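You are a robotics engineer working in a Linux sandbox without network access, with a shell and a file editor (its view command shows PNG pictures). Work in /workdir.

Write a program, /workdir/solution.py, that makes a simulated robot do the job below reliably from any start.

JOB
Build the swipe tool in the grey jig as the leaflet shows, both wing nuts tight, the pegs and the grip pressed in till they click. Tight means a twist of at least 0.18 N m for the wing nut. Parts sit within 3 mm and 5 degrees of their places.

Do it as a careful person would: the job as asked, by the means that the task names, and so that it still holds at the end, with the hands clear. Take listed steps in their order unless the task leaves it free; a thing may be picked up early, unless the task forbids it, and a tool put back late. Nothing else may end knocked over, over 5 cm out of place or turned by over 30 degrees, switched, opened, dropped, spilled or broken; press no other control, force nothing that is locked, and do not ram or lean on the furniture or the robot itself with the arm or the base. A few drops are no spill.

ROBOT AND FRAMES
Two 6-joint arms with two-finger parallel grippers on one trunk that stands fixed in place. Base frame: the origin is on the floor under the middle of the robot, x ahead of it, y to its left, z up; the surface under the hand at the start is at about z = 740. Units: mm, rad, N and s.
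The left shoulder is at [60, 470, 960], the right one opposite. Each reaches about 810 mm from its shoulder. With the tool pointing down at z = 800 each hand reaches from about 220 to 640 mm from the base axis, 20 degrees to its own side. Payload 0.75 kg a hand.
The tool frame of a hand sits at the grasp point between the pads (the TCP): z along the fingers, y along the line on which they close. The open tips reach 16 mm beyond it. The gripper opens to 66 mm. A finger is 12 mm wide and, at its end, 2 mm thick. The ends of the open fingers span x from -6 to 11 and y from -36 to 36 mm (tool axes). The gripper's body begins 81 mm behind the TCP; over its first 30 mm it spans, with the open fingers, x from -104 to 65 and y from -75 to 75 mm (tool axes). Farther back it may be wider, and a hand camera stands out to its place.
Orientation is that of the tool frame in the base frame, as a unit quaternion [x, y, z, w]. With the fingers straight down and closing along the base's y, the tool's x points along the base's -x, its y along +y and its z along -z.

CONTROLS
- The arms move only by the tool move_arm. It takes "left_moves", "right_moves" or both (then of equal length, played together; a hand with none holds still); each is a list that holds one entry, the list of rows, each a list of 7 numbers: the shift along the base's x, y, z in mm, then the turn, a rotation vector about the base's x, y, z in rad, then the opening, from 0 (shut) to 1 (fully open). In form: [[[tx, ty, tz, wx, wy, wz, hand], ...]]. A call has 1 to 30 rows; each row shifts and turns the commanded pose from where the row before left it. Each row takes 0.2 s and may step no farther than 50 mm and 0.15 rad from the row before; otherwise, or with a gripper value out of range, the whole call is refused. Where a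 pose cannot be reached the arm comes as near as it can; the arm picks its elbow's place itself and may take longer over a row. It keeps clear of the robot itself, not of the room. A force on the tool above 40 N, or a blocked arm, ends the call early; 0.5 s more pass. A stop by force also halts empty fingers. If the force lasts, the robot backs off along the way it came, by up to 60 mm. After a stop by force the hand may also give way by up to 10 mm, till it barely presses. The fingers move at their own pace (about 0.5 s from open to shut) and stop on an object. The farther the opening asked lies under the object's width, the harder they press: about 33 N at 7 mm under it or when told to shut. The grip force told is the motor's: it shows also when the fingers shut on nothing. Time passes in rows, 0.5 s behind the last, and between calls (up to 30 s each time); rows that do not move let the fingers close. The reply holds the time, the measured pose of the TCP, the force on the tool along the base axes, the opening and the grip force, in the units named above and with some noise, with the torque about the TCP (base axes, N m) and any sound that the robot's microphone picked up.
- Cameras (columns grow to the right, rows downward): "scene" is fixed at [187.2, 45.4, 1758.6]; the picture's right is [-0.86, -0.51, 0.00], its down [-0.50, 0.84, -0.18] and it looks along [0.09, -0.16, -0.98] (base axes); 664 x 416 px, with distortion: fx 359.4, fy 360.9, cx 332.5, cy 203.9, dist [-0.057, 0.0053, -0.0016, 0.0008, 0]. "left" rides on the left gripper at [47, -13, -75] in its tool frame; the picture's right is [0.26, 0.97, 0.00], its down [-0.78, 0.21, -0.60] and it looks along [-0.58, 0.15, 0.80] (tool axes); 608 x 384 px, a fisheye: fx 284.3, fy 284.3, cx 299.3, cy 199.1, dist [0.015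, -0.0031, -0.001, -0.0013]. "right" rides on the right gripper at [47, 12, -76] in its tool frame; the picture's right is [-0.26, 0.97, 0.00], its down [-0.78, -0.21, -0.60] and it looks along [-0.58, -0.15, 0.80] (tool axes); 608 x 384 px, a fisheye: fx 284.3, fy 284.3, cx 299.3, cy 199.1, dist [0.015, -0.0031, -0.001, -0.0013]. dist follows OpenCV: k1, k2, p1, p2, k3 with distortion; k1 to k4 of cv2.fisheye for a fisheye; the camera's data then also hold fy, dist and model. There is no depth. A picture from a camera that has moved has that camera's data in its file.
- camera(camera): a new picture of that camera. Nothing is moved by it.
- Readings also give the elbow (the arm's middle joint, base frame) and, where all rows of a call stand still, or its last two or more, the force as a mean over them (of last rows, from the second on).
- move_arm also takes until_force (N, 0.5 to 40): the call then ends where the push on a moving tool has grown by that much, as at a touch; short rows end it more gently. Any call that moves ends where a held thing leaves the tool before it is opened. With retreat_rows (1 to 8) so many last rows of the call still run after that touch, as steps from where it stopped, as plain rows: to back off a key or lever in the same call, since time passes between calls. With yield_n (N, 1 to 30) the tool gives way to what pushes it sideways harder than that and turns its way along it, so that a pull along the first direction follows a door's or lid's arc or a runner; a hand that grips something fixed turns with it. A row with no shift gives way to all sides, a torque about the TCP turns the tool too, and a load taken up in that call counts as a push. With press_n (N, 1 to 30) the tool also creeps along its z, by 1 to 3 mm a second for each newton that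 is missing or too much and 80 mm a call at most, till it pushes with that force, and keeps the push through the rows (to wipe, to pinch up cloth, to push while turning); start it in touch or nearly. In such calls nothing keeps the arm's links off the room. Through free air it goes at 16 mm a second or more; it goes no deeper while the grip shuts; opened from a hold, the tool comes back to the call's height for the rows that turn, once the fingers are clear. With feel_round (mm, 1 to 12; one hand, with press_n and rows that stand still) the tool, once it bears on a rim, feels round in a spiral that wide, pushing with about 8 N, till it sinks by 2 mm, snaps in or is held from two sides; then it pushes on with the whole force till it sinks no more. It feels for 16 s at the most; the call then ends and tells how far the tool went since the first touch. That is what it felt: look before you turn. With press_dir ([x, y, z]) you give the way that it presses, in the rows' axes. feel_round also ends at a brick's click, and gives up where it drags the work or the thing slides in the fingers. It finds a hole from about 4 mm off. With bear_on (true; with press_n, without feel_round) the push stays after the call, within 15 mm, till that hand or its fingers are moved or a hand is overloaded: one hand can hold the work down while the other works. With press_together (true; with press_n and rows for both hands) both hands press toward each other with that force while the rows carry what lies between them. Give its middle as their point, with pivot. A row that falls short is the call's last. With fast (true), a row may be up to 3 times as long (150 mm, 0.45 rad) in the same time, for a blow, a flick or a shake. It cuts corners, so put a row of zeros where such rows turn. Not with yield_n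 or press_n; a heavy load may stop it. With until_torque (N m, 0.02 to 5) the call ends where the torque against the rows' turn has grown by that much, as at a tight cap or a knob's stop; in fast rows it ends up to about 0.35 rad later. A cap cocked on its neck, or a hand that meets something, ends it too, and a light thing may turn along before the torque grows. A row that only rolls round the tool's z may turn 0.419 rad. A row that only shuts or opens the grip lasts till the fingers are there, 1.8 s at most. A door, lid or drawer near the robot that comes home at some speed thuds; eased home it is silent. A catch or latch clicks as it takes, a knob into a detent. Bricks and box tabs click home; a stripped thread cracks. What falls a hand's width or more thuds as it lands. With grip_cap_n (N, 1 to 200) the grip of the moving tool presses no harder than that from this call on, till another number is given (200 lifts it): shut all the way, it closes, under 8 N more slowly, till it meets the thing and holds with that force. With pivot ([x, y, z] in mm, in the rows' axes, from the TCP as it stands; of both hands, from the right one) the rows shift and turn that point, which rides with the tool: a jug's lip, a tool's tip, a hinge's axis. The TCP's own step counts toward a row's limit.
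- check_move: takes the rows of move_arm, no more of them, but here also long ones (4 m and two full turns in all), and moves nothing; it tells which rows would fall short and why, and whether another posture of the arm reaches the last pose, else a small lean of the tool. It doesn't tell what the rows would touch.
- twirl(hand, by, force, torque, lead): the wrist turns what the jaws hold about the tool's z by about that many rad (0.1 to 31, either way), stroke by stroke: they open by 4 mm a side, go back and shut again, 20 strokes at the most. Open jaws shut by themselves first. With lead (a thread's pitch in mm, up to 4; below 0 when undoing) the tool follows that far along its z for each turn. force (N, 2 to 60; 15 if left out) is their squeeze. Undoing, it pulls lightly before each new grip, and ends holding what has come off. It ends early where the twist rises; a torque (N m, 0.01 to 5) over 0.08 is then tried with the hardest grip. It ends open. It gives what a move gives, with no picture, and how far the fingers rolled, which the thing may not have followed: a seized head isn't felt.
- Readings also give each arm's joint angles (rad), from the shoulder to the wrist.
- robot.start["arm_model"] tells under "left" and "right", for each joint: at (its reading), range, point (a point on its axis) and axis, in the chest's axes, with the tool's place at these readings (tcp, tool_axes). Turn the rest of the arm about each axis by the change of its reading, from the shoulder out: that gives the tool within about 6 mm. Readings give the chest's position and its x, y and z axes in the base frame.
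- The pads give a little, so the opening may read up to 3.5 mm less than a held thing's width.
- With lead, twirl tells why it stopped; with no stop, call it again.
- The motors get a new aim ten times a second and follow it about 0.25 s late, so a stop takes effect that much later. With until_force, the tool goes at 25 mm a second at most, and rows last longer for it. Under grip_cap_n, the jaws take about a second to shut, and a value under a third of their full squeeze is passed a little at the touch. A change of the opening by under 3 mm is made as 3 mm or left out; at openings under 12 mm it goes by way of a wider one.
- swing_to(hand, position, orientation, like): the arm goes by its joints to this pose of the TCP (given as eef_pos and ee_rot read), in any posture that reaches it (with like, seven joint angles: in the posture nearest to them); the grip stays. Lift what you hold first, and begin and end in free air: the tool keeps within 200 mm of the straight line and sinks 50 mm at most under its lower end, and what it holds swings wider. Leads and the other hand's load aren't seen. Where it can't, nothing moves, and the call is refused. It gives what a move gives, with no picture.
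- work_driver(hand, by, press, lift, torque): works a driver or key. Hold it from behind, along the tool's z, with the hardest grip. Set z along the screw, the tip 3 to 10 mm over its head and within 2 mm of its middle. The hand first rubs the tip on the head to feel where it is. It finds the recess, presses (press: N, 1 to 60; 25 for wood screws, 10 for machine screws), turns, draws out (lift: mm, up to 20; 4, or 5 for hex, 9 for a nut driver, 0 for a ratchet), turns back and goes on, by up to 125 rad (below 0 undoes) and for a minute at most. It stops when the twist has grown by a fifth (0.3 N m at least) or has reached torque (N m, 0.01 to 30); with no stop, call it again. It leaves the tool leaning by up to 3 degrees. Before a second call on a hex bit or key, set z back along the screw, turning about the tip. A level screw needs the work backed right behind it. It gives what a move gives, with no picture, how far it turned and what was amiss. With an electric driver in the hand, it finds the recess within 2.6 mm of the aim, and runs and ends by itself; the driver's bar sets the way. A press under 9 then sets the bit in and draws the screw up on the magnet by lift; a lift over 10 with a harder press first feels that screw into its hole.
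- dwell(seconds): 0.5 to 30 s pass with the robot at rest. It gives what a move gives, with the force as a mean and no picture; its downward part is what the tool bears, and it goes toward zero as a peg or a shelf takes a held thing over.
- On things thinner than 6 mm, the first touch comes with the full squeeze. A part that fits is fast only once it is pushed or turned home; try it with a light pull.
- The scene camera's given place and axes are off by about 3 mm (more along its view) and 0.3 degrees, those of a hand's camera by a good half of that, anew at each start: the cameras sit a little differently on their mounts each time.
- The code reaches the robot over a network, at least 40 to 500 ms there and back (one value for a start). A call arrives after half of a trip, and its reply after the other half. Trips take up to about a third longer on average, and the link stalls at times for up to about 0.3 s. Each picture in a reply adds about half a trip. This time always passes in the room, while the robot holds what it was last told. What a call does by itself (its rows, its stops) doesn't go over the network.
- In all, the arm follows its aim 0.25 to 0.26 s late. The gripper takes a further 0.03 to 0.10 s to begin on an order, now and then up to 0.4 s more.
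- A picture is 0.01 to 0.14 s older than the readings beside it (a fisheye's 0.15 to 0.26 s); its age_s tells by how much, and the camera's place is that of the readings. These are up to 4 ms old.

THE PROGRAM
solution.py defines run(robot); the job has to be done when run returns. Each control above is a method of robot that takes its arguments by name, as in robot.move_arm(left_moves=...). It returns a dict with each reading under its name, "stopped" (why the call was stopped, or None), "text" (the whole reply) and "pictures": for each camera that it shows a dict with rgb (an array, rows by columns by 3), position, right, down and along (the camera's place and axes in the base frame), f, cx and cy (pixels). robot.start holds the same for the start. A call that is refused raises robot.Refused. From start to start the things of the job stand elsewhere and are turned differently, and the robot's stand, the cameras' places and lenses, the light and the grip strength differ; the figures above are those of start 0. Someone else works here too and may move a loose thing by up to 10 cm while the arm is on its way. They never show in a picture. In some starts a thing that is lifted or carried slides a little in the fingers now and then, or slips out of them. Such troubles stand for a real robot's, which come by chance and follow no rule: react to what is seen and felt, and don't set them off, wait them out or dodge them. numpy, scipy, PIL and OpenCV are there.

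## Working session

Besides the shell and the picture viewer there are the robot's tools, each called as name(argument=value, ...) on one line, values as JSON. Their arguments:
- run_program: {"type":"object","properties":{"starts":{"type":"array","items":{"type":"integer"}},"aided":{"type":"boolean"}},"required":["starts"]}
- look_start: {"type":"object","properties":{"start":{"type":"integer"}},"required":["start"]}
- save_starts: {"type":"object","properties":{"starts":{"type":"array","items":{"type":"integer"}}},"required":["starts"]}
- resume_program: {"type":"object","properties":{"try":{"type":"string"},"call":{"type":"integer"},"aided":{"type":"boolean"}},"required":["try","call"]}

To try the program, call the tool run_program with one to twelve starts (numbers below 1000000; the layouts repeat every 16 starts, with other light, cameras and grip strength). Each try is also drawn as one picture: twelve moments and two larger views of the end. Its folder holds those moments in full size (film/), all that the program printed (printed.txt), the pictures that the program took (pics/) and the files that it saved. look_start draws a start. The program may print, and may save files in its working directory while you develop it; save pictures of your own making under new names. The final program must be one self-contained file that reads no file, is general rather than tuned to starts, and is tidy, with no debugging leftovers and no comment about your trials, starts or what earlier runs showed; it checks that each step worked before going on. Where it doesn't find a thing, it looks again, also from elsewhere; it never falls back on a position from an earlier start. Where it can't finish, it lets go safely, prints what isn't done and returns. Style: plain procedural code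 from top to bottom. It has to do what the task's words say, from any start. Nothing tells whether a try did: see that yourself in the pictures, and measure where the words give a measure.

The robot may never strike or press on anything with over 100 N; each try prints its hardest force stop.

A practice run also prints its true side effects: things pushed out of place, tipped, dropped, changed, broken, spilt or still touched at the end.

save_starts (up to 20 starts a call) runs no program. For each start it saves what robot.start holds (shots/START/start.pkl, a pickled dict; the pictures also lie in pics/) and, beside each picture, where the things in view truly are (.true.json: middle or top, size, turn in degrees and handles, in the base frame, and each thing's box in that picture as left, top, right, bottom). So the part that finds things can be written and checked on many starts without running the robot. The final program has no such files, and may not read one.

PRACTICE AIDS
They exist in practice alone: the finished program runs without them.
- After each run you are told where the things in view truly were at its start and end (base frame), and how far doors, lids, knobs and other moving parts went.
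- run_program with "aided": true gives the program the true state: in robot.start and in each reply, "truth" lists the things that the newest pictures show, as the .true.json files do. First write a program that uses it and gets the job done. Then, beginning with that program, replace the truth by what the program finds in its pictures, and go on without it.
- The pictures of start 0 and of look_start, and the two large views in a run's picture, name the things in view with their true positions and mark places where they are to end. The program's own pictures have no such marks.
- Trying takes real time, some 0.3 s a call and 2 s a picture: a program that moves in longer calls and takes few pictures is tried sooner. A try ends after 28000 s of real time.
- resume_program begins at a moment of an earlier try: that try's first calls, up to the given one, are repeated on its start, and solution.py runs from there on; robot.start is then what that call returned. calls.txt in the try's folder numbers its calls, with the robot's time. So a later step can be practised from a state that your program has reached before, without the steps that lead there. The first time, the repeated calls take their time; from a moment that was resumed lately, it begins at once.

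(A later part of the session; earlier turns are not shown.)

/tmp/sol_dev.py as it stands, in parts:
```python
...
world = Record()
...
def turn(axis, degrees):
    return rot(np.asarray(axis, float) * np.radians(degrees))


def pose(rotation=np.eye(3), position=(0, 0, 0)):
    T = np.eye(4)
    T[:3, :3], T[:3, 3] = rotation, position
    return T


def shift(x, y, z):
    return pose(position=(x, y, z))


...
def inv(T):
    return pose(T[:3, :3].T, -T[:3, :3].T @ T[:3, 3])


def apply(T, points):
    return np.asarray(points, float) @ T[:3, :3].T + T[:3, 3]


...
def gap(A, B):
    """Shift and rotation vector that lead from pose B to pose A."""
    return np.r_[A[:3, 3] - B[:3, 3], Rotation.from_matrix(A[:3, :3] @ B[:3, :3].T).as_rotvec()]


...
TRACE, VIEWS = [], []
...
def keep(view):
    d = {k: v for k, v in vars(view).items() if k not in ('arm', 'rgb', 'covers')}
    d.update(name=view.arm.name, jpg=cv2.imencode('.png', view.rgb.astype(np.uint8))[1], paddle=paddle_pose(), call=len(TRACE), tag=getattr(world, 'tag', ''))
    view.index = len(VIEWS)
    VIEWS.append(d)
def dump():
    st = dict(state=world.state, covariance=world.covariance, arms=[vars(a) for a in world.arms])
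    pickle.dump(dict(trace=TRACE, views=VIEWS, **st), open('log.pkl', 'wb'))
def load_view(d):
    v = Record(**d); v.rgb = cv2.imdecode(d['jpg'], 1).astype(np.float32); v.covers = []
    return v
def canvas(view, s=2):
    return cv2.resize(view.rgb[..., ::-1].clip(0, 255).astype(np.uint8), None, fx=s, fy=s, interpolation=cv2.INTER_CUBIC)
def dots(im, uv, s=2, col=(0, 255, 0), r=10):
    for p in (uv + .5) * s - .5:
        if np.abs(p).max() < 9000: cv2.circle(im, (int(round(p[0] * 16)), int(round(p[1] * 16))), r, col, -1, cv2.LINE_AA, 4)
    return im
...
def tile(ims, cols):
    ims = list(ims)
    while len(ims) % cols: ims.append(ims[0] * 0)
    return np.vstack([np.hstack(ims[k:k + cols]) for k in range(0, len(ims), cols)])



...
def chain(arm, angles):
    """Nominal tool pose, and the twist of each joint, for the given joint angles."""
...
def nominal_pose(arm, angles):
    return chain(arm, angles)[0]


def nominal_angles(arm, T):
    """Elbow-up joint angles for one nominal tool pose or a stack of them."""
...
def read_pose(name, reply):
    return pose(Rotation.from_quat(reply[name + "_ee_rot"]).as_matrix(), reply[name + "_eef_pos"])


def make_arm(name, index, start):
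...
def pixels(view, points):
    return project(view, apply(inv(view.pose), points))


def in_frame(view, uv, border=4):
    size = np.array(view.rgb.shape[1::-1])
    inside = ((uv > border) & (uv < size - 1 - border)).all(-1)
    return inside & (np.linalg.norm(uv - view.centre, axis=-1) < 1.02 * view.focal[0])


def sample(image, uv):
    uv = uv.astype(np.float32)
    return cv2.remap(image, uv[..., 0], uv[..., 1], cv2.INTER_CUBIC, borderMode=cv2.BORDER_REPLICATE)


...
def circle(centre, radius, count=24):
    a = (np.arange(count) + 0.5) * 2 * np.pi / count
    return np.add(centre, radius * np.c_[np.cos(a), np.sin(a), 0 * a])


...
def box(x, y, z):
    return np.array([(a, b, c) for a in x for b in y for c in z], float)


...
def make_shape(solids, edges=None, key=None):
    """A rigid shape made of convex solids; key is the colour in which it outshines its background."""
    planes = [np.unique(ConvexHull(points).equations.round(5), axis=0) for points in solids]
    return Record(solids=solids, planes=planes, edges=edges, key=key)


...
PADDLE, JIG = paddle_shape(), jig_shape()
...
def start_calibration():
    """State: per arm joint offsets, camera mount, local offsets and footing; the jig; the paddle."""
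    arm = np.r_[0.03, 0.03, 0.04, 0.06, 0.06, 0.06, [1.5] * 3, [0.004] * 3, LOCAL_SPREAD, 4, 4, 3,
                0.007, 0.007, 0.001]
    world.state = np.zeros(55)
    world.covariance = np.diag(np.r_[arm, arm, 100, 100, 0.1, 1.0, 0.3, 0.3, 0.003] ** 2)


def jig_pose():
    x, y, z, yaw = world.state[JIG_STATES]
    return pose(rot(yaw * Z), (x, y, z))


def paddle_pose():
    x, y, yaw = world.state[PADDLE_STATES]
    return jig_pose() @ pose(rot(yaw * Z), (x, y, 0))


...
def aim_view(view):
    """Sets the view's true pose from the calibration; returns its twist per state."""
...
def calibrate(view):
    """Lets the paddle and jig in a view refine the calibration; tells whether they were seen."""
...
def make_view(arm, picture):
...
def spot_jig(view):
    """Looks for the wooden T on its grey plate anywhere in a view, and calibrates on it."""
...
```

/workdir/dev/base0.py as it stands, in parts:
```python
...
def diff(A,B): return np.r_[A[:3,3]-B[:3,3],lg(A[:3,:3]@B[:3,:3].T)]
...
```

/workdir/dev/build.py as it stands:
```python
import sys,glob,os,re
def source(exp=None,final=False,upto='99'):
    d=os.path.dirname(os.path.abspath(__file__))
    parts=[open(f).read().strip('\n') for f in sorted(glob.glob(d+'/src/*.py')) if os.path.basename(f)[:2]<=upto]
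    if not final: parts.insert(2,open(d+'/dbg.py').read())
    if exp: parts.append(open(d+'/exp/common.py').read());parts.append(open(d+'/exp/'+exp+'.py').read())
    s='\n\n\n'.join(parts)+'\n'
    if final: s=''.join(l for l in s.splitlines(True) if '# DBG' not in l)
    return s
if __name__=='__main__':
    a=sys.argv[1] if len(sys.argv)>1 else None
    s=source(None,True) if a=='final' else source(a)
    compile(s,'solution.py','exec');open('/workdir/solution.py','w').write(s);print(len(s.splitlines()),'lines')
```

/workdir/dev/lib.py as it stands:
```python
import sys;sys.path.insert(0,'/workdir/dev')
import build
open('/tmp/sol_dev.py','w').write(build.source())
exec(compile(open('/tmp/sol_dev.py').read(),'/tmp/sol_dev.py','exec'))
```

```bash
cd /workdir && sed -n 16,69p runs/006_start0/printed.txt | cut -c1-230; sed -n 185,215p runs/006_start0/calls.txt | cut -c1-220
```

```text
joint 0 rows 1 [2.62 0.84 1.52 1.32 3.27 2.84 4.23] others [ 0.    1.    2.95 12.9   4.46 13.42]
joint 0 rows 2 [2.95 2.65 3.38 3.01 1.09 2.73 3.22] others [ 0.    0.52  1.8  17.36  3.28 14.48]
joint 0 rows 5 [1.46 3.24 3.04 3.88 3.43 3.34 3.14] others [0.   1.12 2.12 5.35 6.92 5.17]
joint 2 rows 1 [ 1.32 -2.05  5.17  6.18  3.4   5.29  2.96] others [0.59 0.73 0.   6.98 6.65 6.76]
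joint 2 rows 2 [1.42 5.06 5.94 6.71 0.78 1.12 4.61] others [ 0.73  0.7   0.   13.63  2.87 12.91]
joint 2 rows 5 [4.68 0.94 5.43 5.26 3.75 5.58 6.56] others [ 0.66  0.82  0.   22.32  6.2  22.93]
joint 4 rows 1 [ 4.43  1.37  2.52 -0.21  6.34  9.64 -1.4 ] others [ 1.12  0.71  1.05  9.99  0.   10.76]
joint 4 rows 2 [-0.95  8.85 13.53  4.4   2.97  0.79  4.02] others [ 0.81  1.51  3.01  5.2   0.   10.06]
joint 4 rows 5 [-0.86  7.15  5.34 -5.98  1.64  1.43 -4.47] others [ 1.09  0.96  2.39 14.74  0.   16.27]
joint 3 rows 1 [16.53  2.57  6.64 -2.53 -0.07 -9.67 -1.52] others [ 0.67  1.1   3.61  0.    8.23 14.31]
joint 3 rows 2 [ 9.44  6.75 10.15  3.42 14.62  0.33 18.93] others [ 0.74  0.55  1.66  0.    5.77 21.52]
joint 3 rows 5 [ 2.43 13.17  2.53 18.08 19.62 23.75 12.61] others [ 0.83  0.55  1.77  0.    6.08 11.98]
j2 0.012 [  0.52   1.13  -0.73 -10.64  -1.01   8.25]
j2 0.016 [ 0.03  5.7  -1.54  8.57  0.55 -4.14]
j2 0.02 [ 0.4   2.66  2.6  -3.17 -2.22  3.7 ]
j2 0.024 [ 0.03  4.66 -1.07  0.88  0.92 -2.6 ]
j2 0.03 [ 0.66  4.08 -0.08 -7.77 -0.14  7.68]
j2 -0.02 [ -0.67 -14.38  -0.3    4.81   4.55  -3.39]
j2 0.012 [ 0.32 -0.99  1.05  3.44 -5.87 -1.3 ]
j2 0.016 [ 0.18  4.29 -0.41 -5.18  1.74  5.11]
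j2 0.02 [ 0.12  2.89  0.3  -2.39 -0.61  2.04]
j2 0.024 [-0.36  4.95  1.15 -0.66 -3.33 -1.75]
j2 0.03 [ 0.85  2.31  0.02 -4.18 -1.31  2.3 ]
j2 -0.02 [ -0.07 -16.41  -1.37   2.16   5.89  -0.69]
j2 0.012 [ 0.58  1.01  1.05 -3.83 -8.3   5.6 ]
j2 0.016 [-0.53  4.22 -0.46  2.53  2.3  -2.57]
j2 0.02 [-0.01  7.26 -0.42  0.55  8.82  1.09]
j2 0.024 [ 0.21  0.39 -0.84  2.15 -6.45 -1.51]
j2 0.03 [-0.09  3.88  2.24  3.1   0.14 -4.5 ]
j2 -0.02 [ -0.83 -17.59  -0.02   4.1    5.92  -4.88]
press 2 [-80.4  -60.03  17.11] lag [ 0.56 -7.71 -3.95  1.28 -1.67  0.29] [-1.9, -3.7, 3.6] [-3.18, -3.39, 3.82] [-0.28, 0.17, 0.12] None
press 4 [-80.23 -60.02  14.9 ] lag [ 0.92 -8.48 -3.34  0.97 -1.54  1.12] [-1.3, -3.1, 4.6] [-2.29, -3.01, 3.94] [-0.28, 0.21, 0.08] None
press 6 [-80.27 -60.01  12.9 ] lag [ 0.95 -8.48 -3.38  0.67 -1.52  1.61] [-2.5, -4.0, 4.2] [-2.34, -2.84, 3.8] [-0.3, 0.19, 0.08] None
press 8 [-80.29 -59.5   11.19] lag [ 0.21 -8.73 -1.59  0.49 -3.01  1.14] [-1.5, -2.0, 4.0] [-1.78, -2.18, 4.27] [-0.26, 0.19, 0.09] None
press 10 [-80.42 -59.7    9.38] lag [ 0.39 -7.74 -2.72  0.16 -2.85 -0.04] [-2.2, -2.8, 3.9] [-1.97, -1.7, 4.2] [-0.28, 0.19, 0.12] None
press 12 [-80.26 -59.46   7.38] lag [ 0.07 -7.52 -3.16  0.81 -0.76 -0.47] [-2.6, -1.8, 4.0] [-1.56, -1.83, 4.37] [-0.25, 0.19, 0.07] None
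press 14 [-79.89 -58.93   6.08] lag [-0.39 -6.65 -1.78  1.65 -1.11 -1.32] [-1.0, -2.6, 5.5] [-0.77, -1.35, 5.02] [-0.15, 0.1, 0.05] None
press 19 [-79.83 -58.91   5.97] lag [ 0.29  5.18 -3.79  0.08 -8.39  0.49] [-3.9, -5.2, 15.8] [-3.95, -4.93, 15.54] [-0.38, 0.24, 0.07] None
press 24 [-79.73 -58.81   5.87] lag [  0.37  15.72  -3.12   0.19 -19.6    0.41] [-9.9, -11.1, 26.4] [-9.54, -10.91, 24.49] [-0.26, 0.28, 0.01] None
press 29 [-80.94 -57.55   6.13] lag [ -2.08 -19.47  -5.5    0.75   1.68  -1.34] [-1.4, 0.0, 1.6] [-12.68, -15.04, 33.51] [-0.03, -0.02, 0.04] stopped in row 4 (right hand): the force on the tool passed its limit at 40 N (the readi
press 34 [-80.82 -57.74   6.05] lag [ -2.08 -19.47  -5.5    0.75   1.68  -1.34] [0.0, -0.7, 1.6] [-15.28, -14.07, 30.8] [-0.03, -0.1, 0.08] stopped in row 3 (right hand): the force on the tool passed its limit at 48 N (the reading
press 39 [-80.82 -57.64   6.05] lag [ -2.08 -19.47  -5.5    0.75   1.68  -1.34] [-1.3, -0.7, 2.4] [-15.74, -16.1, 36.14] [0.0, -0.15, 0.05] stopped in row 3 (right hand): the force on the tool passed its limit at 50 N (the reading
press 44 [-80.8  -57.41   6.07] lag [ -2.08 -19.47  -5.5    0.75   1.68  -1.34] [0.3, 0.0, 2.6] [-16.53, -17.32, 39.66] [-0.03, -0.11, 0.07] stopped in row 3 (right hand): the force on the tool passed its limit at 50 N (the readin
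press 49 [-80.68 -57.38   6.1 ] lag [ -2.08 -19.47  -5.5    0.75   1.68  -1.34] [-0.9, -0.1, 3.0] [-17.02, -17.99, 43.66] [-0.04, -0.12, 0.05] stopped in row 3 (right hand): the force on the tool passed its limit at 62 N (the read
press 42 [-80.48 -57.24   6.11] lag [ -2.08 -19.47  -5.5    0.75   1.68  -1.34] [0.3, -0.4, 3.2] [-13.62, -14.24, 37.98] [-0.03, -0.12, 0.06] stopped in row 3 (right hand): the force on the tool passed its limit at 59 N (the readi
press 35 [-80.45 -57.33   6.14] lag [ -2.08 -19.47  -5.5    0.75   1.68  -1.34] [-0.2, 0.4, 1.4] [-16.32, -16.6, 33.54] [-0.05, -0.08, 0.06] stopped in row 3 (right hand): the force on the tool passed its limit at 47 N (the readin
press 28 [-80.22 -56.86   5.89] lag [ -9.4   23.49  -5.23  -1.99 -26.63   0.18] [-13.5, -14.2, 33.4] [-13.82, -13.86, 31.9] [-0.27, 0.34, 0.0] None
press 21 [-80.51 -57.08   6.08] lag [ -9.34 -16.22  -5.09  -3.04   2.74  -5.33] [-1.0, 0.0, 3.8] [-0.93, 0.4, 5.98] [-0.01, 0.17, -0.07] None
press 14 [-78.97 -60.62   6.37] lag [ -3.94 -31.48  -4.42   3.89   8.5   -4.75] [6.2, 6.6, -4.4] [3.65, 4.42, -4.6] [0.02, -0.09, 0.01] None
press 7 [-81.   -62.48   8.98] lag [ -4.02 -41.33  -8.74   2.32   3.75  -4.43] [-0.5, 0.7, -7.4] [-0.29, 0.22, -7.63] [0.26, -0.26, 0.0] None
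press 0 [-80.92 -62.6   16.69] lag [ -3.52 -38.31 -11.57   1.73   6.08  -1.7 ] [-0.4, 0.8, -8.0] [0.69, 1.02, -7.46] [0.23, -0.26, -0.04] None
up [-79.98 -60.66  20.45] lag [ -3.2  -11.18 -12.27   8.09  -1.44  -7.69] [-5.2, -6.1, 3.0] None [-0.28, 0.2, 0.05] None
stop [-79.04 -58.69   6.18] lag [ -1.87 -24.61  -7.53   4.38   5.72  -2.38] [-1.1, -1.3, -1.3] None [0.13, -0.28, 0.04] stopped in row 2 (right hand): the force on the tool changed by as much as was asked; the commanded pose now l
time_s: 289.6
185 316.6 s move_arm
186 316.8 s camera
187 319.4 s move_arm
188 319.6 s camera
189 323.6 s move_arm
190 323.7 s camera
191 330.6 s move_arm
192 334.3 s move_arm
193 334.4 s camera
194 337.8 s move_arm
195 338.0 s camera
196 342.9 s move_arm
197 343.1 s camera
198 349.2 s move_arm
199 349.4 s camera
200 352.9 s move_arm
201 353.1 s camera
202 358.1 s move_arm
203 359.8 s move_arm
204 359.9 s camera
205 361.9 s move_arm
206 362.1 s camera
207 364.0 s move_arm
208 364.2 s camera
209 366.2 s move_arm
210 366.3 s camera
211 368.3 s move_arm
212 368.5 s camera
213 370.2 s move_arm
214 373.1 s move_arm
215 374.6 s move_arm
```

```bash
cd /workdir && cat > /tmp/c.py <<'E'
exec(open('/workdir/dev/lib.py').read())
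np.set_printoptions(precision=2)
D=pickle.load(open('/workdir/runs/006_start0/log.pkl','rb'));arm=Record(**D['arms'][1])
T=[t for t in D['trace'] if t['arm']=='right'][20:130]
for k in('left_eef_pos','left_ee_rot','left_joint angles','left_wrist_force','left_torque'):
    a=np.array([t['reply'][k] for t in T]);print(k,np.diff(a,axis=0).std(0)/1.414*(1e3 if 'rot' in k or 'ang' in k else 1))
T=[t for t in D['trace'] if t['arm']=='right'];J6=[0,1,3,4,5,6]
Q=np.array([t['reply']['right_joint angles'] for t in T])[:,J6]+[0,.1974,-.1974,0,0,0];Rd=np.array([t['reading'] for t in T])
print('pose-joint',(Rd-Q).mean(0)*1e3,(Rd-Q).std(0)*1e3)
print('pos resid',np.std([nominal_pose(arm,q)[:3,3]-t['reply']['right_eef_pos'] for q,t in zip(Q,T)],0))
U=np.array([nominal_angles(arm,t['command']) for t in T]);lag=U-Q
tau=[]
for q,t in zip(Q,T):
    P,tw=chain(arm,q);F=np.array(t['reply'].get('right_mean force') or t['reply']['right_wrist_force']);M=np.array(t['reply']['right_torque'])
    tau.append(-tw.T@np.r_[F/1e3,M+np.cross(P[:3,3]/1e3,F)])
tau=np.array(tau);n=[i for i,t in enumerate(T) if t['reply']['stopped']][0]
for j in range(6):
    c=np.polyfit(lag[12:n,j],tau[12:n,j],1);print(j,c,np.std(tau[12:n,j]-np.polyval(c,lag[12:n,j])),tau[12:n,j].std())
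k=[i for i,t in enumerate(T) if len(t['rows']) in(4,5,8) and i>19][:84]
for b in range(12):
    j=(0,2,4,3)[b//3];print(j,lag[k[7*b:7*b+7],j]*1e3,np.abs(np.diff(Q[k[7*b:7*b+7]],axis=0)).max(0)*1e3)
E
python3 /tmp/c.py
```

```text
left_eef_pos [0.01 0.   0.01]
left_ee_rot [0.07 0.   0.07 0.07]
left_joint angles [0.13 0.13 0.   0.   0.   0.   0.13]
left_wrist_force [0.45 0.58 0.55]
left_torque [0.02 0.02 0.02]
pose-joint [-0.09 -2.09  1.91 -0.22 -0.29  1.14] [0.76 0.83 1.2  2.04 1.55 2.16]
pos resid [0.33 0.33 0.4 ]
0 [ 9.55 -0.04] 0.310124050747874 0.31079087523127
1 [148.75   3.36] 0.7999205719382557 1.3530331814731225
2 [228.71  -0.07] 1.0601735385540079 1.279743992331716
3 [-0.44  0.02] 0.08452622854409443 0.08459156538491111
4 [82.49  0.32] 0.6775052892798938 0.7698403726646118
5 [2.76 0.02] 0.070868434060265 0.07378333533305285
0 [0.73 0.89 0.71 3.89 4.56 2.99 2.48] [ 7.  0.  2. 12.  3. 14.]
0 [ 3.32  3.19  2.54  1.25  2.    2.75 -0.16] [ 5.  2.  0. 14.  2. 12.]
0 [2.74 3.83 4.44 3.24 4.6  4.53 1.78] [ 3.  0.  3. 11.  7. 14.]
2 [0.3  6.28 6.16 4.74 5.64 6.05 3.36] [ 2.  0.  3. 23.  2. 27.]
2 [6.21 7.49 8.09 1.13 4.05 6.07 7.9 ] [ 2.  2. 10. 12.  2. 12.]
2 [4.63 9.56 9.15 6.77 8.24 9.51 2.85] [ 2.  2.  5. 23.  7. 25.]
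4 [-1.54  1.94 -2.05  4.96 10.42 -0.21 -0.18] [ 2.  0.  2. 11.  7. 11.]
4 [ 8.   10.62  3.05  1.71  0.05  2.39  0.03] [ 2.  0.  0.  8.  7. 14.]
4 [ 6.07  6.16 -5.27 -1.46 -1.06 -2.23 -6.42] [ 0.  0.  0. 16.  9. 19.]
3 [ 3.83  6.51 -2.89  1.66 -8.35  4.6  10.72] [ 2.  2.  2. 12.  4. 16.]
3 [10.71  8.19  1.36 13.36 -1.03 15.86 -0.66] [ 0.  0.  2. 18.  4. 19.]
3 [12.78  3.13 15.78 16.29 19.43 13.09  4.13] [ 18.  97. 135.  74. 487.  74.]
```

```bash
cd /workdir/dev && cat > exp/e7.py <<'E'
def run(robot):
    np.set_printoptions(precision=1)
    def show(tag, r): print(tag, r['time_s'], np.array(r['right_eef_pos']), np.array(r['right_ee_rot']) * 2e3, np.array(r['right_joint angles'])[[0, 1, 3, 4, 5, 6]] * 1e3)
    def mv(rows): return robot.move_arm(right_moves=[[list(map(float, r)) + [1.] for r in rows]])
    z = [0] * 6
    show('a', mv([[4, 10, -20, 0, 0, 0]] * 10 + [z] * 3))
    for k in range(4): show('zero', mv([z]))
    for k in range(2): show('dwell', robot.dwell(seconds=.5))
    for step in ([0, 0, -2, 0, 0, 0], [0, 0, -2, 0, .004, 0], [0, 0, 20, 0, 0, 0], [0, 0, -20, 0, 0, 0]):
        show(str(step), mv([step]))
        for k in range(2): show('  dwell', robot.dwell(seconds=.5))
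        for k in range(2): show('  zero', mv([z]))
    for rest in (0, 1, 3):
        for k in range(5):
            show(f'rep{rest}', mv([[0, 0, 12, 0, 0, 0]] * 2 + [z] + [[0, 0, -8, 0, 0, 0]] * 3 + [z] * rest))
    for k in range(8): show('one', mv([[0, 0, -1, 0, 0, 0]]))
    for k in range(8): show('rest', mv([[0, 0, -1, 0, 0, 0], z, z]))
E
python3 build.py e7
```

```text
770 lines
```

run_program(starts=[0], aided=true)

```text
start 0: the program ran to its end; ended at 78 s after 58 calls; force stops 0; side effects: none; picture: runs/007_start0/film.png
truly, at the start (base frame, mm): swipe sheet middle [378.0, 221.0, 761.0], turned 2.0 degrees; rubber strip middle [380.0, 161.0, 761.0], turned 2.0 degrees; clamp bar middle [383.0, 108.0, 763.0], turned 2.0 degrees; wing nut middle [328.0, -292.0, 761.0], turned -179.0 degrees; wing nut middle [277.0, -307.0, 747.0], turned -32.0 degrees; guide peg middle [307.0, -197.0, 751.0], turned -95.0 degrees; guide peg middle [429.0, -197.0, 751.0], turned -105.0 degrees; teal grip middle [343.0, -410.0, 751.0], turned 0.0 degrees; parts block middle [390.0, -290.0, 750.0], turned -90.0 degrees; swipe paddle middle [378.0, -75.0, 768.0], turned -90.0 degrees; strip rest middle [380.0, 171.0, 750.0], turned -88.0 degrees; leaflet middle [719.0, -195.0, 873.0], turned -90.0 degrees
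truly, at the end (base frame, mm): swipe sheet middle [378.0, 221.0, 761.0], turned 2.0 degrees; rubber strip middle [380.0, 161.0, 761.0], turned 2.0 degrees; clamp bar middle [383.0, 108.0, 763.0], turned 2.0 degrees; wing nut middle [328.0, -292.0, 761.0], turned -179.0 degrees; wing nut middle [277.0, -307.0, 747.0], turned -32.0 degrees; guide peg middle [307.0, -197.0, 751.0], turned -95.0 degrees; guide peg middle [429.0, -197.0, 751.0], turned -105.0 degrees; teal grip middle [343.0, -410.0, 751.0], turned 0.0 degrees; swipe paddle middle [378.0, -75.0, 768.0], turned -90.0 degrees; parts block middle [390.0, -290.0, 750.0], turned -90.0 degrees; strip rest middle [380.0, 171.0, 750.0], turned -88.0 degrees; leaflet middle [719.0, -195.0, 873.0], turned -90.0 degrees
9.5 -142.1  824. ] [  -4. 2000.    0.   -6.] [ 796.  545. 1597.    5. 1005.  789.]
rep1 42.3 [ 379.5 -142.1  824.8] [  -4. 2000.    0.   -6.] [ 796.  543. 1597.    5. 1007.  789.]
rep1 44.4 [ 379.7 -141.9  824.5] [  -4. 2000.    0.   -6.] [ 796.  545. 1595.    5. 1007.  789.]
rep1 46.5 [ 379.2 -142.5  824.2] [  -4. 2000.    0.   -6.] [ 796.  543. 1599.    5. 1004.  789.]
rep1 48.5 [ 379.3 -142.4  824.1] [  -4. 2000.   -2.   -6.] [ 796.  545. 1597.    5. 1007.  789.]
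rep3 51.0 [ 379.1 -142.6  823. ] [  -4. 2000.   -2.   -6.] [ 796.  545. 1600.    5. 1004.  789.]
rep3 53.5 [ 379.7 -141.8  824.4] [  -4. 2000.    0.   -6.] [ 796.  545. 1595.    5. 1007.  789.]
rep3 55.9 [ 379.6 -141.9  824.4] [  -4. 2000.    0.   -6.] [ 796.  545. 1595.    5. 1007.  789.]
rep3 58.4 [ 379.7 -141.8  824. ] [  -4. 2000.    0.   -6.] [ 796.  545. 1595.    5. 1005.  789.]
rep3 60.9 [ 379.6 -141.8  823.7] [  -4. 2000.   -2.   -6.] [ 796.  546. 1595.    5. 1007.  789.]
one 61.8 [ 379.9 -141.6  823.3] [  -4. 2000.    0.   -6.] [ 796.  546. 1595.    5. 1004.  789.]
one 62.6 [ 379.2 -142.2  822.3] [  -4. 2000.    0.   -6.] [ 796.  548. 1599.    7. 1002.  789.]
one 63.5 [ 379.5 -141.9  821.4] [  -4. 2000.    0.   -6.] [ 796.  550. 1599.    7.  998.  789.]
one 64.4 [ 379.2 -142.1  820.5] [  -4. 2000.   -2.   -6.] [ 796.  552. 1599.    7.  998.  789.]
one 65.2 [ 379.5 -141.9  820. ] [  -4. 2000.    0.   -6.] [ 796.  552. 1600.    7.  995.  789.]
one 66.1 [ 379.4 -142.2  818. ] [  -4. 2000.    0.   -6.] [ 796.  555. 1600.    7.  991.  789.]
one 67.0 [ 379.8 -142.   817.4] [  -4. 2000.    0.   -6.] [ 796.  557. 1600.    7.  990.  789.]
one 67.9 [ 379.7 -142.   816.2] [  -4. 2000.    0.   -6.] [ 796.  559. 1600.    7.  986.  789.]
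rest 69.1 [ 379.6 -142.   815. ] [  -4. 2000.    0.   -6.] [ 796.  562. 1602.    7.  984.  789.]
rest 70.4 [ 379.6 -141.9  814.3] [  -4. 2000.    0.   -6.] [ 796.  562. 1602.    7.  983.  789.]
rest 71.7 [ 379.5 -141.9  812.8] [  -4. 2000.    0.   -6.] [ 796.  565. 1602.    7.  979.  789.]
rest 73.0 [ 378.8 -142.8  811.8] [  -4. 2000.   -2.   -6.] [ 796.  565. 1607.    7.  976.  789.]
rest 74.2 [ 378.9 -142.5  811.1] [  -4. 2000.    0.   -6.] [ 796.  567. 1607.    7.  972.  789.]
rest 75.5 [ 378.5 -142.9  808.9] [  -4. 2000.   -4.  -10.] [ 796.  571. 1609.    7.  972.  789.]
rest 76.8 [ 378.7 -142.7  808.6] [  -4. 2000.   -2.   -8.] [ 796.  572. 1609.    7.  969.  789.]
rest 78.0 [ 378.9 -142.5  807.8] [  -4. 2000.   -2.   -8.] [ 796.  574. 1609.    7.  965.  789.]
```

```bash
cd /workdir && head -33 runs/007_start0/printed.txt | cut -c1-150; cat > /tmp/c.py <<'E'
exec(open('/workdir/dev/lib.py').read())
np.set_printoptions(precision=1)
D=pickle.load(open('/workdir/runs/006_start0/log.pkl','rb'));arm=Record(**D['arms'][1])
T=[t for t in D['trace'] if t['arm']=='right'];J6=[0,1,3,4,5,6]
for i in list(range(24,34))+list(range(108,116)):
    t=T[i];q=np.array(t['reply']['right_joint angles'])[J6]+[0,.1974,-.1974,0,0,0]
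    print(i,len(t['rows']),nominal_angles(arm,t['command'])*1e3,q*1e3,gap(read_pose('right',t['reply']),t['command'])*[1,1,1,1e3,1e3,1e3])
print(np.array(T[30]['rows'])*[1,1,1,1e3,1e3,1e3,1])
E
python3 /tmp/c.py
```

```text
a 3.2 [ 376.1 -146.   824.2] [  -4. 2000.  -12.  -14.] [ 798.  538. 1609.    2. 1014.  791.]
zero 4.1 [ 376.2 -145.8  824.2] [  -4. 2000.  -12.  -14.] [ 798.  538. 1609.    2. 1014.  791.]
zero 5.0 [ 376.4 -145.7  824.2] [  -4. 2000.  -12.  -12.] [ 798.  538. 1607.    2. 1014.  791.]
zero 5.8 [ 376.5 -145.5  824.3] [  -4. 2000.  -10.  -12.] [ 798.  538. 1607.    2. 1014.  791.]
zero 6.7 [ 376.5 -145.5  824.2] [  -4. 2000.  -10.  -12.] [ 798.  538. 1607.    2. 1012.  791.]
dwell 7.9 [ 376.7 -145.3  824.2] [  -4. 2000.  -10.  -12.] [ 798.  539. 1607.    2. 1012.  791.]
dwell 9.0 [ 376.8 -145.2  824.2] [  -4. 2000.  -10.  -12.] [ 798.  539. 1606.    2. 1012.  791.]
[0, 0, -2, 0, 0, 0] 9.9 [ 376.8 -145.2  823.2] [  -4. 2000.  -10.  -12.] [ 798.  541. 1606.    2. 1011.  791.]
  dwell 11.1 [ 377.  -145.   823.1] [  -4. 2000.  -10.  -10.] [ 798.  541. 1606.    2. 1011.  791.]
  dwell 12.2 [ 377.1 -144.9  823.1] [  -4. 2000.  -10.  -10.] [ 798.  543. 1606.    2. 1011.  791.]
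  zero 13.1 [ 377.2 -144.8  823.1] [  -4. 2000.  -10.  -10.] [ 798.  543. 1604.    2. 1011.  791.]
  zero 14.0 [ 377.3 -144.8  823. ] [  -4. 2000.  -10.  -10.] [ 798.  543. 1604.    2. 1009.  791.]
[0, 0, -2, 0, 0.004, 0] 14.8 [ 377.4 -143.9  822.9] [  -6. 2000.   -8.  -10.] [ 798.  543. 1604.    3. 1007.  789.]
  dwell 16.0 [ 377.4 -143.9  822.7] [  -6. 2000.   -8.  -10.] [ 798.  543. 1604.    3. 1007.  789.]
  dwell 17.2 [ 377.5 -143.8  822.6] [  -6. 2000.   -8.  -10.] [ 798.  545. 1604.    5. 1007.  789.]
  zero 18.0 [ 377.5 -143.8  822.6] [  -6. 2000.   -8.  -10.] [ 798.  545. 1604.    5. 1007.  789.]
  zero 18.9 [ 377.7 -143.6  822.5] [  -6. 2000.   -6.  -10.] [ 798.  545. 1604.    5. 1005.  789.]
[0, 0, 20, 0, 0, 0] 19.8 [ 375.1 -146.5  827.5] [  -4. 2000.  -24.  -30.] [ 796.  539. 1592.    5. 1049.  789.]
  dwell 20.9 [ 375.3 -146.5  828.1] [  -4. 2000.  -24.  -28.] [ 796.  539. 1590.    5. 1049.  789.]
  dwell 22.1 [ 375.4 -146.3  828.5] [  -4. 2000.  -22.  -28.] [ 796.  539. 1590.    5. 1049.  789.]
  zero 23.0 [ 375.9 -146.   828.8] [  -4. 2000.  -22.  -28.] [ 796.  538. 1590.    5. 1049.  789.]
  zero 23.9 [ 376.  -145.9  829.1] [  -4. 2000.  -22.  -26.] [ 796.  538. 1590.    5. 1049.  789.]
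[0, 0, -20, 0, 0, 0] 24.7 [ 379.7 -142.2  824.4] [  -6. 2000.    0.   -6.] [ 798.  545. 1597.    5. 1005.  789.]
  dwell 25.9 [ 379.3 -142.4  823.1] [  -6. 2000.   -2.   -6.] [ 798.  546. 1597.    5. 1005.  789.]
  dwell 27.1 [ 379.2 -142.5  822.9] [  -6. 2000.   -2.   -6.] [ 798.  546. 1599.    5. 1005.  789.]
  zero 27.9 [ 379.1 -142.6  822.7] [  -6. 2000.   -2.   -6.] [ 798.  546. 1599.    5. 1005.  789.]
  zero 28.8 [ 379.1 -142.7  822.6] [  -4. 2000.   -4.   -8.] [ 796.  546. 1599.    5. 1004.  789.]
rep0 30.7 [ 379.7 -141.8  824.3] [  -4. 2000.    0.   -6.] [ 796.  545. 1597.    5. 1005.  789.]
rep0 32.5 [ 379.7 -141.7  824.3] [  -4. 2000.    0.   -6.] [ 796.  545. 1597.    5. 1005.  789.]
rep0 34.4 [ 379.3 -142.1  825. ] [  -4. 2000.    0.   -6.] [ 796.  543. 1597.    5. 1007.  789.]
rep0 36.3 [ 379.2 -142.3  825.2] [  -4. 2000.    0.   -6.] [ 796.  541. 1597.    5. 1007.  789.]
rep0 38.2 [ 379.8 -141.8  824.3] [  -4. 2000.    0.   -6.] [ 796.  545. 1595.    5. 1007.  789.]
rep1 40.2 [ 379.5 -142.1  824. ] [  -4. 2000.    0.   -6.] [ 796.  545. 1597.    5. 1005.  789.]
24 4 [ 824.6  831.  1337.    24.8  425.9   45.9] [ 820.   855.4 1331.6   30.   431.    38. ] [ -0.9  -3.1 -12.2 -18.   16.9  -1.2]
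25 4 [ 827.   831.  1337.    24.8  425.9   45.9] [ 824.   855.4 1331.6   35.   429.    38. ] [ -0.7  -2.7 -11.9 -12.7  19.   -2.1]
26 5 [ 824.5  831.  1337.    24.8  425.9   45.9] [ 822.   855.4 1331.6   28.   431.    42. ] [ -1.   -3.2 -12.4 -18.5  16.6   0.7]
27 5 [ 825.3  831.  1337.    24.8  425.9   45.9] [ 822.   855.4 1333.6   30.   431.    40. ] [ -0.9  -3.3 -12.4 -17.3  15.1  -2.2]
28 5 [ 822.2  831.  1337.    24.8  425.9   45.9] [ 819.   855.4 1333.6   31.   431.    40. ] [ -1.1  -3.2 -12.1 -15.5  18.6  -2.6]
29 5 [ 826.5  831.  1337.    24.8  425.9   45.9] [ 824.   855.4 1333.6   33.   429.    40. ] [ -1.4  -2.5 -12.  -12.7  19.   -1.7]
30 5 [ 825.3  831.  1337.    24.8  425.9   45.9] [ 824.   855.4 1333.6   19.   428.    51. ] [ -0.8  -2.4 -11.7 -16.6  13.3  -2.3]
31 5 [ 824.   831.  1337.    24.8  425.9   45.9] [ 822.   855.4 1333.6   28.   429.    44. ] [ -1.1  -2.9 -12.1 -16.   18.3  -2.6]
32 5 [ 826.8  831.  1337.    24.8  425.9   45.9] [ 824.   855.4 1333.6   35.   429.    37. ] [ -1.2  -3.  -12.1 -14.5  18.3  -2.4]
33 8 [ 823.8  831.  1337.    24.8  425.9   45.9] [ 824.   853.4 1333.6   21.   429.    49. ] [ -1.4  -2.8 -12.2 -17.3  15.1  -0.7]
108 3 [ 823.8  847.  1337.5   12.6  422.6   45.9] [ 826.   858.4 1336.6   10.   424.    47. ] [-1.6 -0.9 -5.8 -9.2  6.7  0.6]
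109 3 [ 823.8  851.  1337.5   12.6  422.6   45.9] [ 826.   862.4 1336.6    7.   424.    51. ] [-1.8 -1.2 -5.7 -9.   5.5 -0.4]
110 3 [ 823.8  855.  1337.5   12.6  422.6   45.9] [ 826.   865.4 1336.6    7.   424.    51. ] [-1.8 -1.  -5.8 -9.8  5.4  1.4]
111 3 [ 823.8  861.  1337.5   12.6  422.6   45.9] [ 826.   869.4 1336.6    2.   422.    54. ] [-1.4 -1.  -4.7 -9.9  2.2  0. ]
112 3 [ 823.8  811.  1337.5   12.6  422.6   45.9] [ 826.   855.4 1336.6    3.   428.    52. ] [ -5.   -4.9 -25.7 -37.6  30.9  -0.6]
113 3 [ 823.8  843.  1337.5   12.6  422.6   45.9] [ 826.   855.4 1336.6    9.   422.    52. ] [-1.9 -0.9 -6.3 -8.4  6.8 -1.2]
114 3 [ 823.8  847.  1337.5   12.6  422.6   45.9] [ 826.   860.4 1336.6    3.   422.    54. ] [ -1.9  -1.3  -6.5 -10.7   6.7  -2.4]
115 3 [ 823.8  851.  1337.5   12.6  422.6   45.9] [ 826.   862.4 1336.6    5.   422.    54. ] [ -1.7  -1.3  -5.9 -10.3   5.   -2.6]
[[  5.4  -5.   -0.   -0.    0.  -12.8   0. ]
 [  0.    0.    0.    0.    0.    0.    0. ]
 [ -3.2   2.9   0.   -0.   -0.    7.5   0. ]
 [ -1.7   1.6   0.    0.    0.    4.    0. ]
 [  0.    0.    0.    0.    0.    0.    0. ]]
```

```bash
cd /workdir && cat > /tmp/c.py <<'E'
exec(open('/workdir/dev/lib.py').read())
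D=pickle.load(open('/workdir/runs/006_start0/log.pkl','rb'))
V=[load_view(v) for v in D['views'] if v['tag']=='other']
ims=[]
for v in V[:1]+V[2:3]+V[4:5]+V[6:7]+[V[7],V[9],V[11],V[13]]:
    T=v.other;e=apply(inv(T),v.pose[:3,3]);n=X*np.sign(e[0]) if abs(e[0])>abs(e[1]) else Y*np.sign(e[1]);u=np.cross(n,Z)
    big=len(ims)<4;s=1.6 if big else 4;a,b=np.meshgrid((np.arange(400)-200)/s,(np.arange(400)-(350 if big else 300))/s)
    off=0 if abs(n[0]) else 15*n
    im=sample(v.rgb,pixels(v,apply(T,a[...,None]*abs(u)+b[...,None]*Z+off)))[...,::-1].clip(0,255)
    im=np.ascontiguousarray((255*(im/255)**.6).astype(np.uint8));st=20 if big else 10
    for x in range(-120,121,st):
        for z in range(-220,31,st):
            cv2.circle(im,(int(200+x*s),int((350 if big else 300)+z*s)),1,(0,255,0) if x and z else (0,0,255),-1)
    cv2.putText(im,f"eye {e.round()} right={'xyz'[abs(u).argmax()]}",(3,14),0,.5,(0,255,255),1);ims.append(im)
cv2.imwrite('/tmp/m.png',tile(ims,4))
E
python3 /tmp/c.py
```

```text
(no output)
```

View /tmp/m.png

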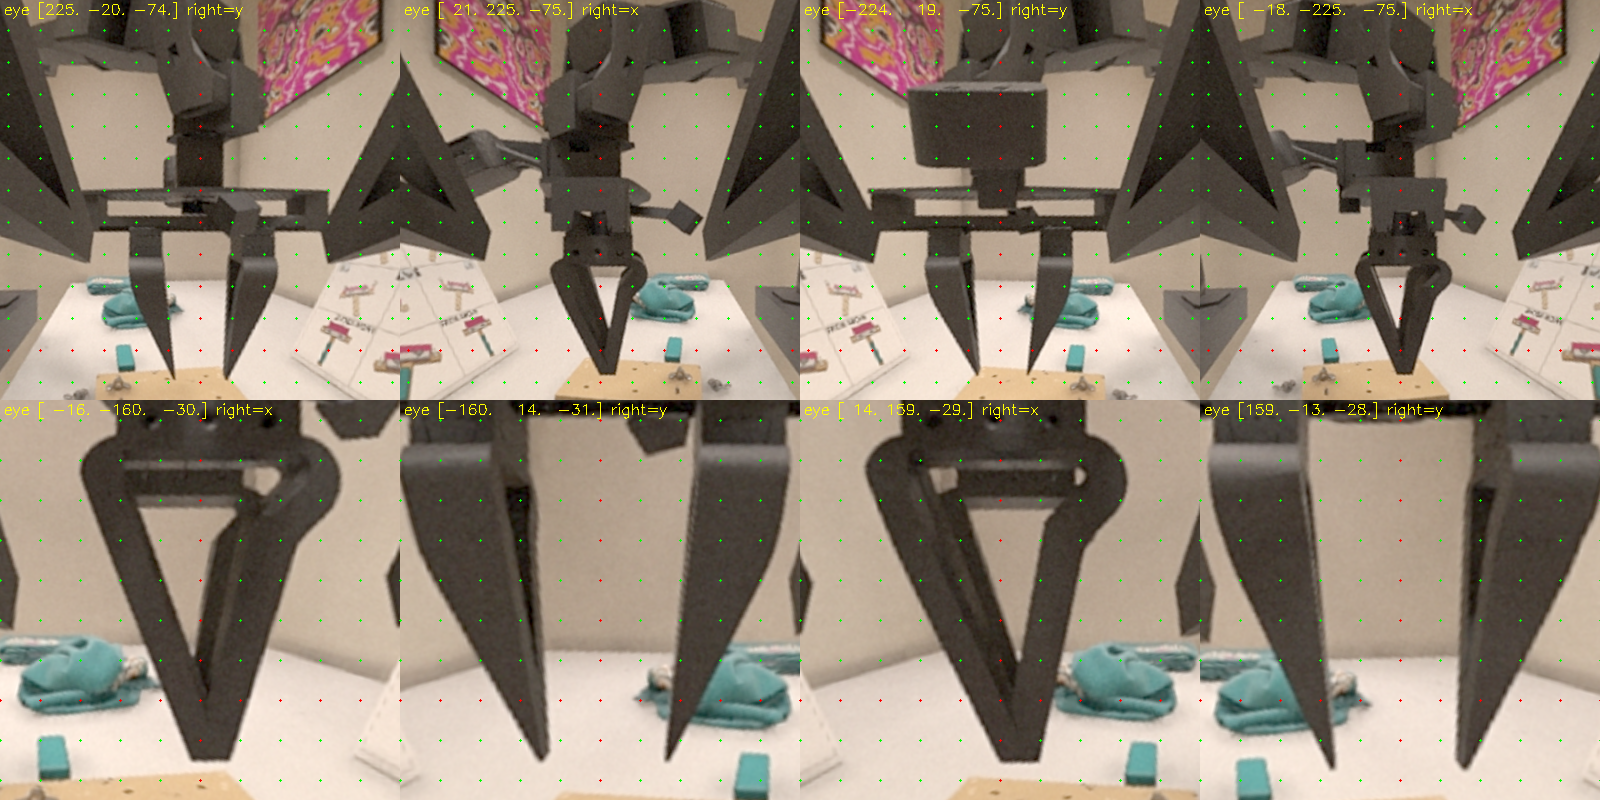

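```bash
cd /workdir && cat > /tmp/c.py <<'E'
exec(open('/workdir/dev/lib.py').read())
np.set_printoptions(precision=1)
D=pickle.load(open('/workdir/runs/006_start0/log.pkl','rb'))
V=[load_view(v) for v in D['views'] if v['tag']=='other'];O=[load_view(v) for v in D['views'] if v['tag']=='finger']
def dark(v):
    return (cv2.GaussianBlur(v.rgb.max(2),(0,0),.4))
for side in(1,-1):
  print('side',side)
  for z in(16,15,14,12,8,4,0,-10,-20,-30,-40,-50,-58,-66):
    x,y=np.meshgrid(np.arange(-40,40,.25),np.arange(-8,40,.25));cnt=0
    for v in V[7:]+V[:7]*(z<-25):
        P=np.stack([x,side*(y+v.other_width/2),0*x+z],-1);cnt=cnt+(sample(dark(v),pixels(v,apply(v.other,P)))>140)
    m=(cnt==0).astype(np.uint8)
    if m.any():
        p=np.c_[x[m>0],y[m>0]];print(z,'x',p[:,0].min(),p[:,0].max(),'y',p[:,1].min(),p[:,1].max())
ims=[]
for v in (O[0],O[2],O[4],O[5],O[7],O[9]):
    im=canvas(v,3);im=(255*(im/255)**.6).astype(np.uint8)
    for s in(1,-1):
        P=np.array([(x,s*v.width/2,z) for x in(-5,0,5,10) for z in (15,10,5,0,-5,-10)])
        dots(im,pixels(v,apply(v.tool,P)),3,(0,255,0) if s>0 else (0,0,255),20)
    ims.append(cv2.getRectSubPix(im,(760,400),tuple(map(float,pixels(v,apply(v.tool,(0,0,0)))*3))))
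cv2.imwrite('/tmp/m.png',tile([ims[i] for i in(0,3,1,4,2,5)],2))
E
python3 /tmp/c.py
```

```text
side 1
14 x -0.5 7.25 y 1.0 2.25
12 x -1.5 8.75 y 1.25 3.75
8 x -3.5 10.5 y 1.5 6.0
4 x -5.25 12.0 y -1.0 8.25
0 x -7.0 14.5 y -1.5 10.5
-10 x -31.75 35.75 y -6.75 19.5
-20 x -17.5 17.5 y 3.5 20.25
-30 x -22.0 19.5 y 4.25 24.0
-40 x -25.75 39.75 y 6.5 36.75
-50 x -29.5 29.75 y 6.0 28.25
-58 x -24.5 27.0 y 7.75 31.25
-66 x -21.75 20.75 y 8.25 31.0
side -1
14 x -0.25 7.25 y 1.25 2.75
12 x -2.0 8.0 y 1.25 3.75
8 x -4.0 9.25 y 1.5 6.25
4 x -6.5 10.75 y -1.75 8.25
0 x -8.0 12.0 y -1.75 10.5
-10 x -31.25 37.0 y -6.75 22.0
-20 x -16.5 18.0 y 3.0 21.0
-30 x -20.5 20.5 y 4.0 23.25
-40 x -24.25 23.75 y 6.0 29.25
-50 x -28.0 30.0 y 5.5 30.5
-58 x -26.25 25.25 y 7.0 30.5
-66 x -21.25 21.0 y 7.5 30.25
```

View /tmp/m.png

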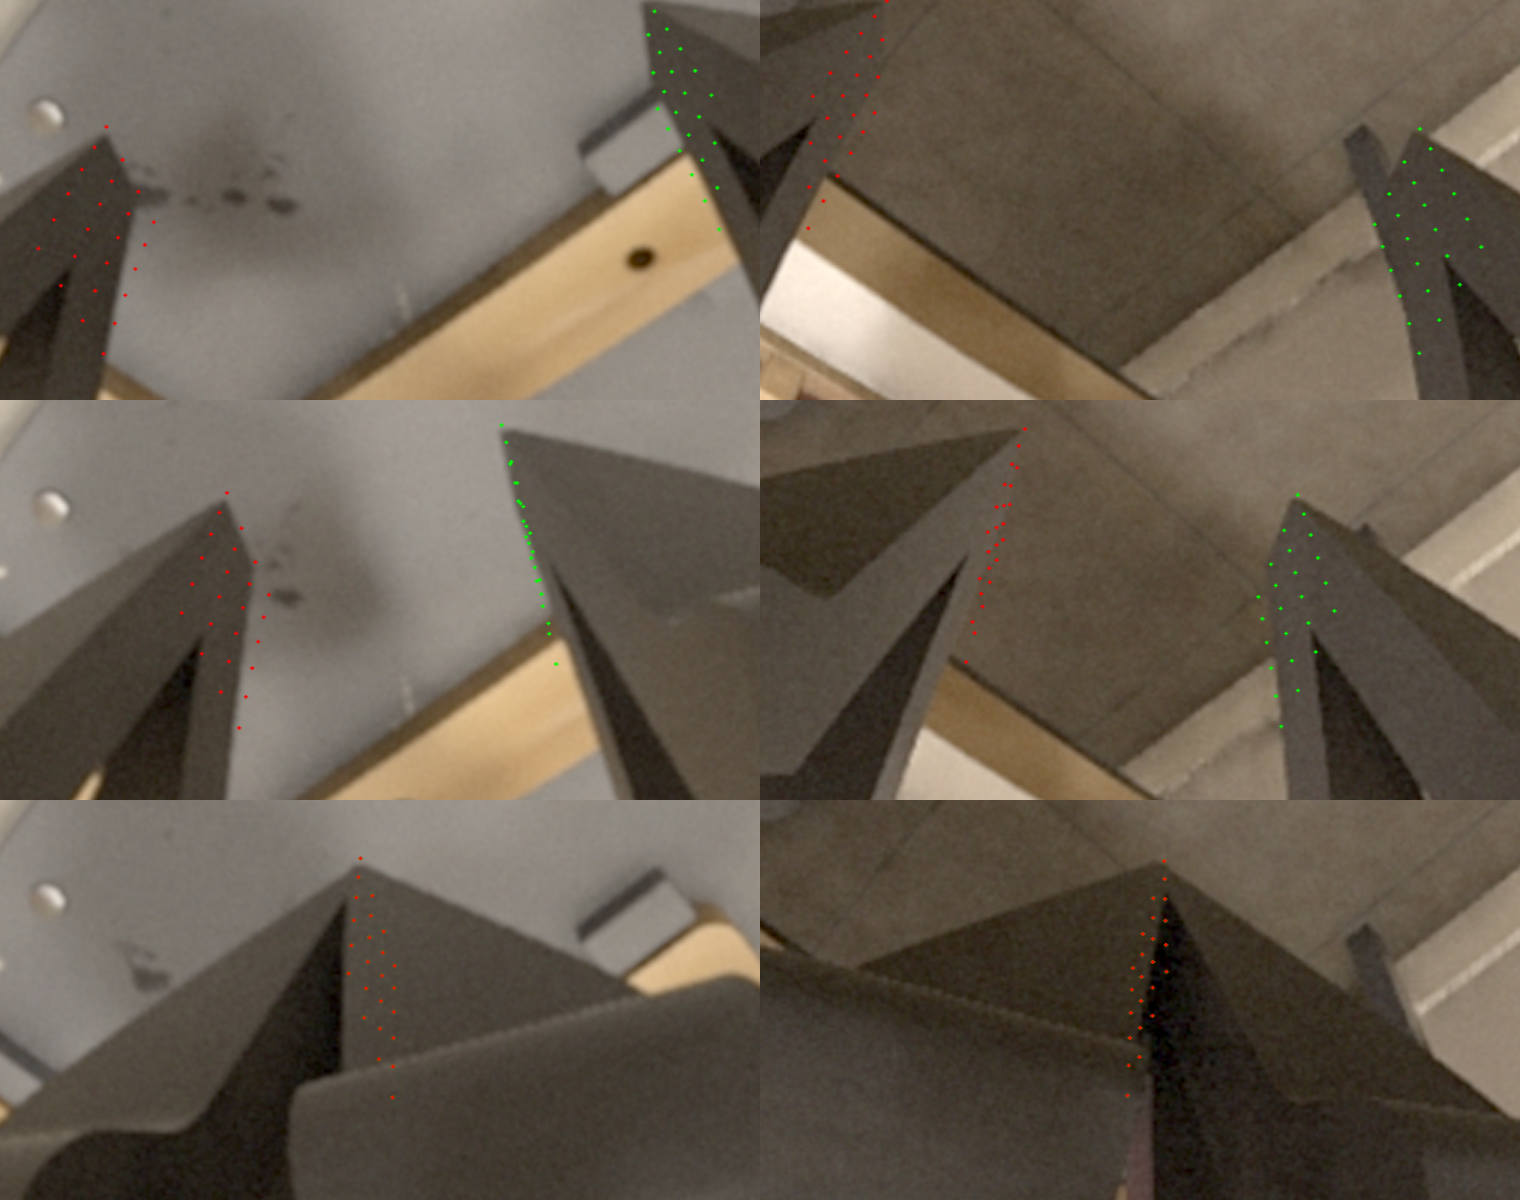

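```bash
cd /workdir/dev && cat > src/37_hand.py <<'E'
def finger_shape():
    """One finger; y counts outwards from the opening."""
    sections = ((14.6, -1.5, 8.5, 0.6, 2), (0, -7, 13, 1.8, 10), (-20, -16, 18, 3.3, 20.5), (-35, -22, 22, 4.5, 26))
    wedge = np.vstack([box((x0, x1), (y0, y1), (z,)) for z, x0, x1, y0, y1 in sections])
    return make_shape([wedge, np.vstack([wedge[-4:], box((-28, 30), (6, 29), (-43, -58))])])


FINGER = finger_shape()


def finger_poses(T, width):
    return [T @ np.diag([1.0, s, 1, 1]) @ shift(0, width / 2, 0) for s in (1, -1)]


def finger_covers(view):
    return [(FINGER, T, 1.2) for T in finger_poses(view.tool, view.width)]


def covers(view):
    return finger_covers(view) + [(PADDLE, paddle_pose(), 1)]
E
cat > /tmp/mk.py <<'E'
exec(open('/workdir/dev/lib.py').read())
for nm in('004_start3','004_start15'):
    LOG,st=pickle.load(open(f'/workdir/runs/{nm}/log.pkl','rb'))
    LOG=[e for e in LOG if 'pic' in e]
    start_calibration();world.arms=[make_arm(n,i,st) for i,n in enumerate(('left','right'))];world.jig_found=False
    A={a.name:a for a in world.arms};seen={'left':0,'right':0};V=[]
    for i,e in enumerate(LOG):
        v=make_view(A[e['h']],e['pic'])
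        if v.reading[2]<.35: continue
        if seen[e['h']]<3: seen[e['h']]+=spot_jig(v)
        else: calibrate(v)
        V.append(v)
    for v in V: aim_view(v);keep(v)
    pickle.dump((VIEWS,st['truth'],jig_pose()),open(f'/workdir/dev/views_{nm}.pkl','wb'));VIEWS.clear();print(jig_pose()[:3,3],len(V))
E
python3 /tmp/mk.py; cat > /tmp/c.py <<'E'
exec(open('/workdir/dev/lib.py').read())
ims=[]
for nm in('004_start3','004_start15'):
    V,tr,J=pickle.load(open(f'/workdir/dev/views_{nm}.pkl','rb'));V=[load_view(v) for v in V];F=J@shift(-495.5,25,-760)
    for t in tr:
        if t['name']=='wing nut':
            T=F@pose(turn(Z,t['yaw']),t['centre'])
            for v in sorted([v for v in V if in_frame(v,pixels(v,T[:3,3]))],key=lambda v:np.linalg.norm(v.pose[:3,3]-T[:3,3]))[:3]:
                a,b=np.meshgrid((np.arange(400)-200)/8,(200-np.arange(320)-40)/8)
                im=np.ascontiguousarray(sample(v.rgb,pixels(v,apply(T,np.stack([a,b,0*a],-1))))[...,::-1].clip(0,255).astype(np.uint8))
                for x in range(-20,21,5):
                    for y in range(-15,16,5): cv2.circle(im,(200+8*x,160-8*y),1,(0,255,0) if x and y else (0,0,255),-1)
                cv2.putText(im,str(apply(inv(T),v.pose[:3,3]).round()),(3,14),0,.5,(0,255,255),1);ims.append(im)
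cv2.imwrite('/tmp/m.png',tile(ims,4))
E
python3 /tmp/c.py
```

```text
[490.43 -20.93 760.  ] 78
[495.58 -26.05 760.  ] 72
```

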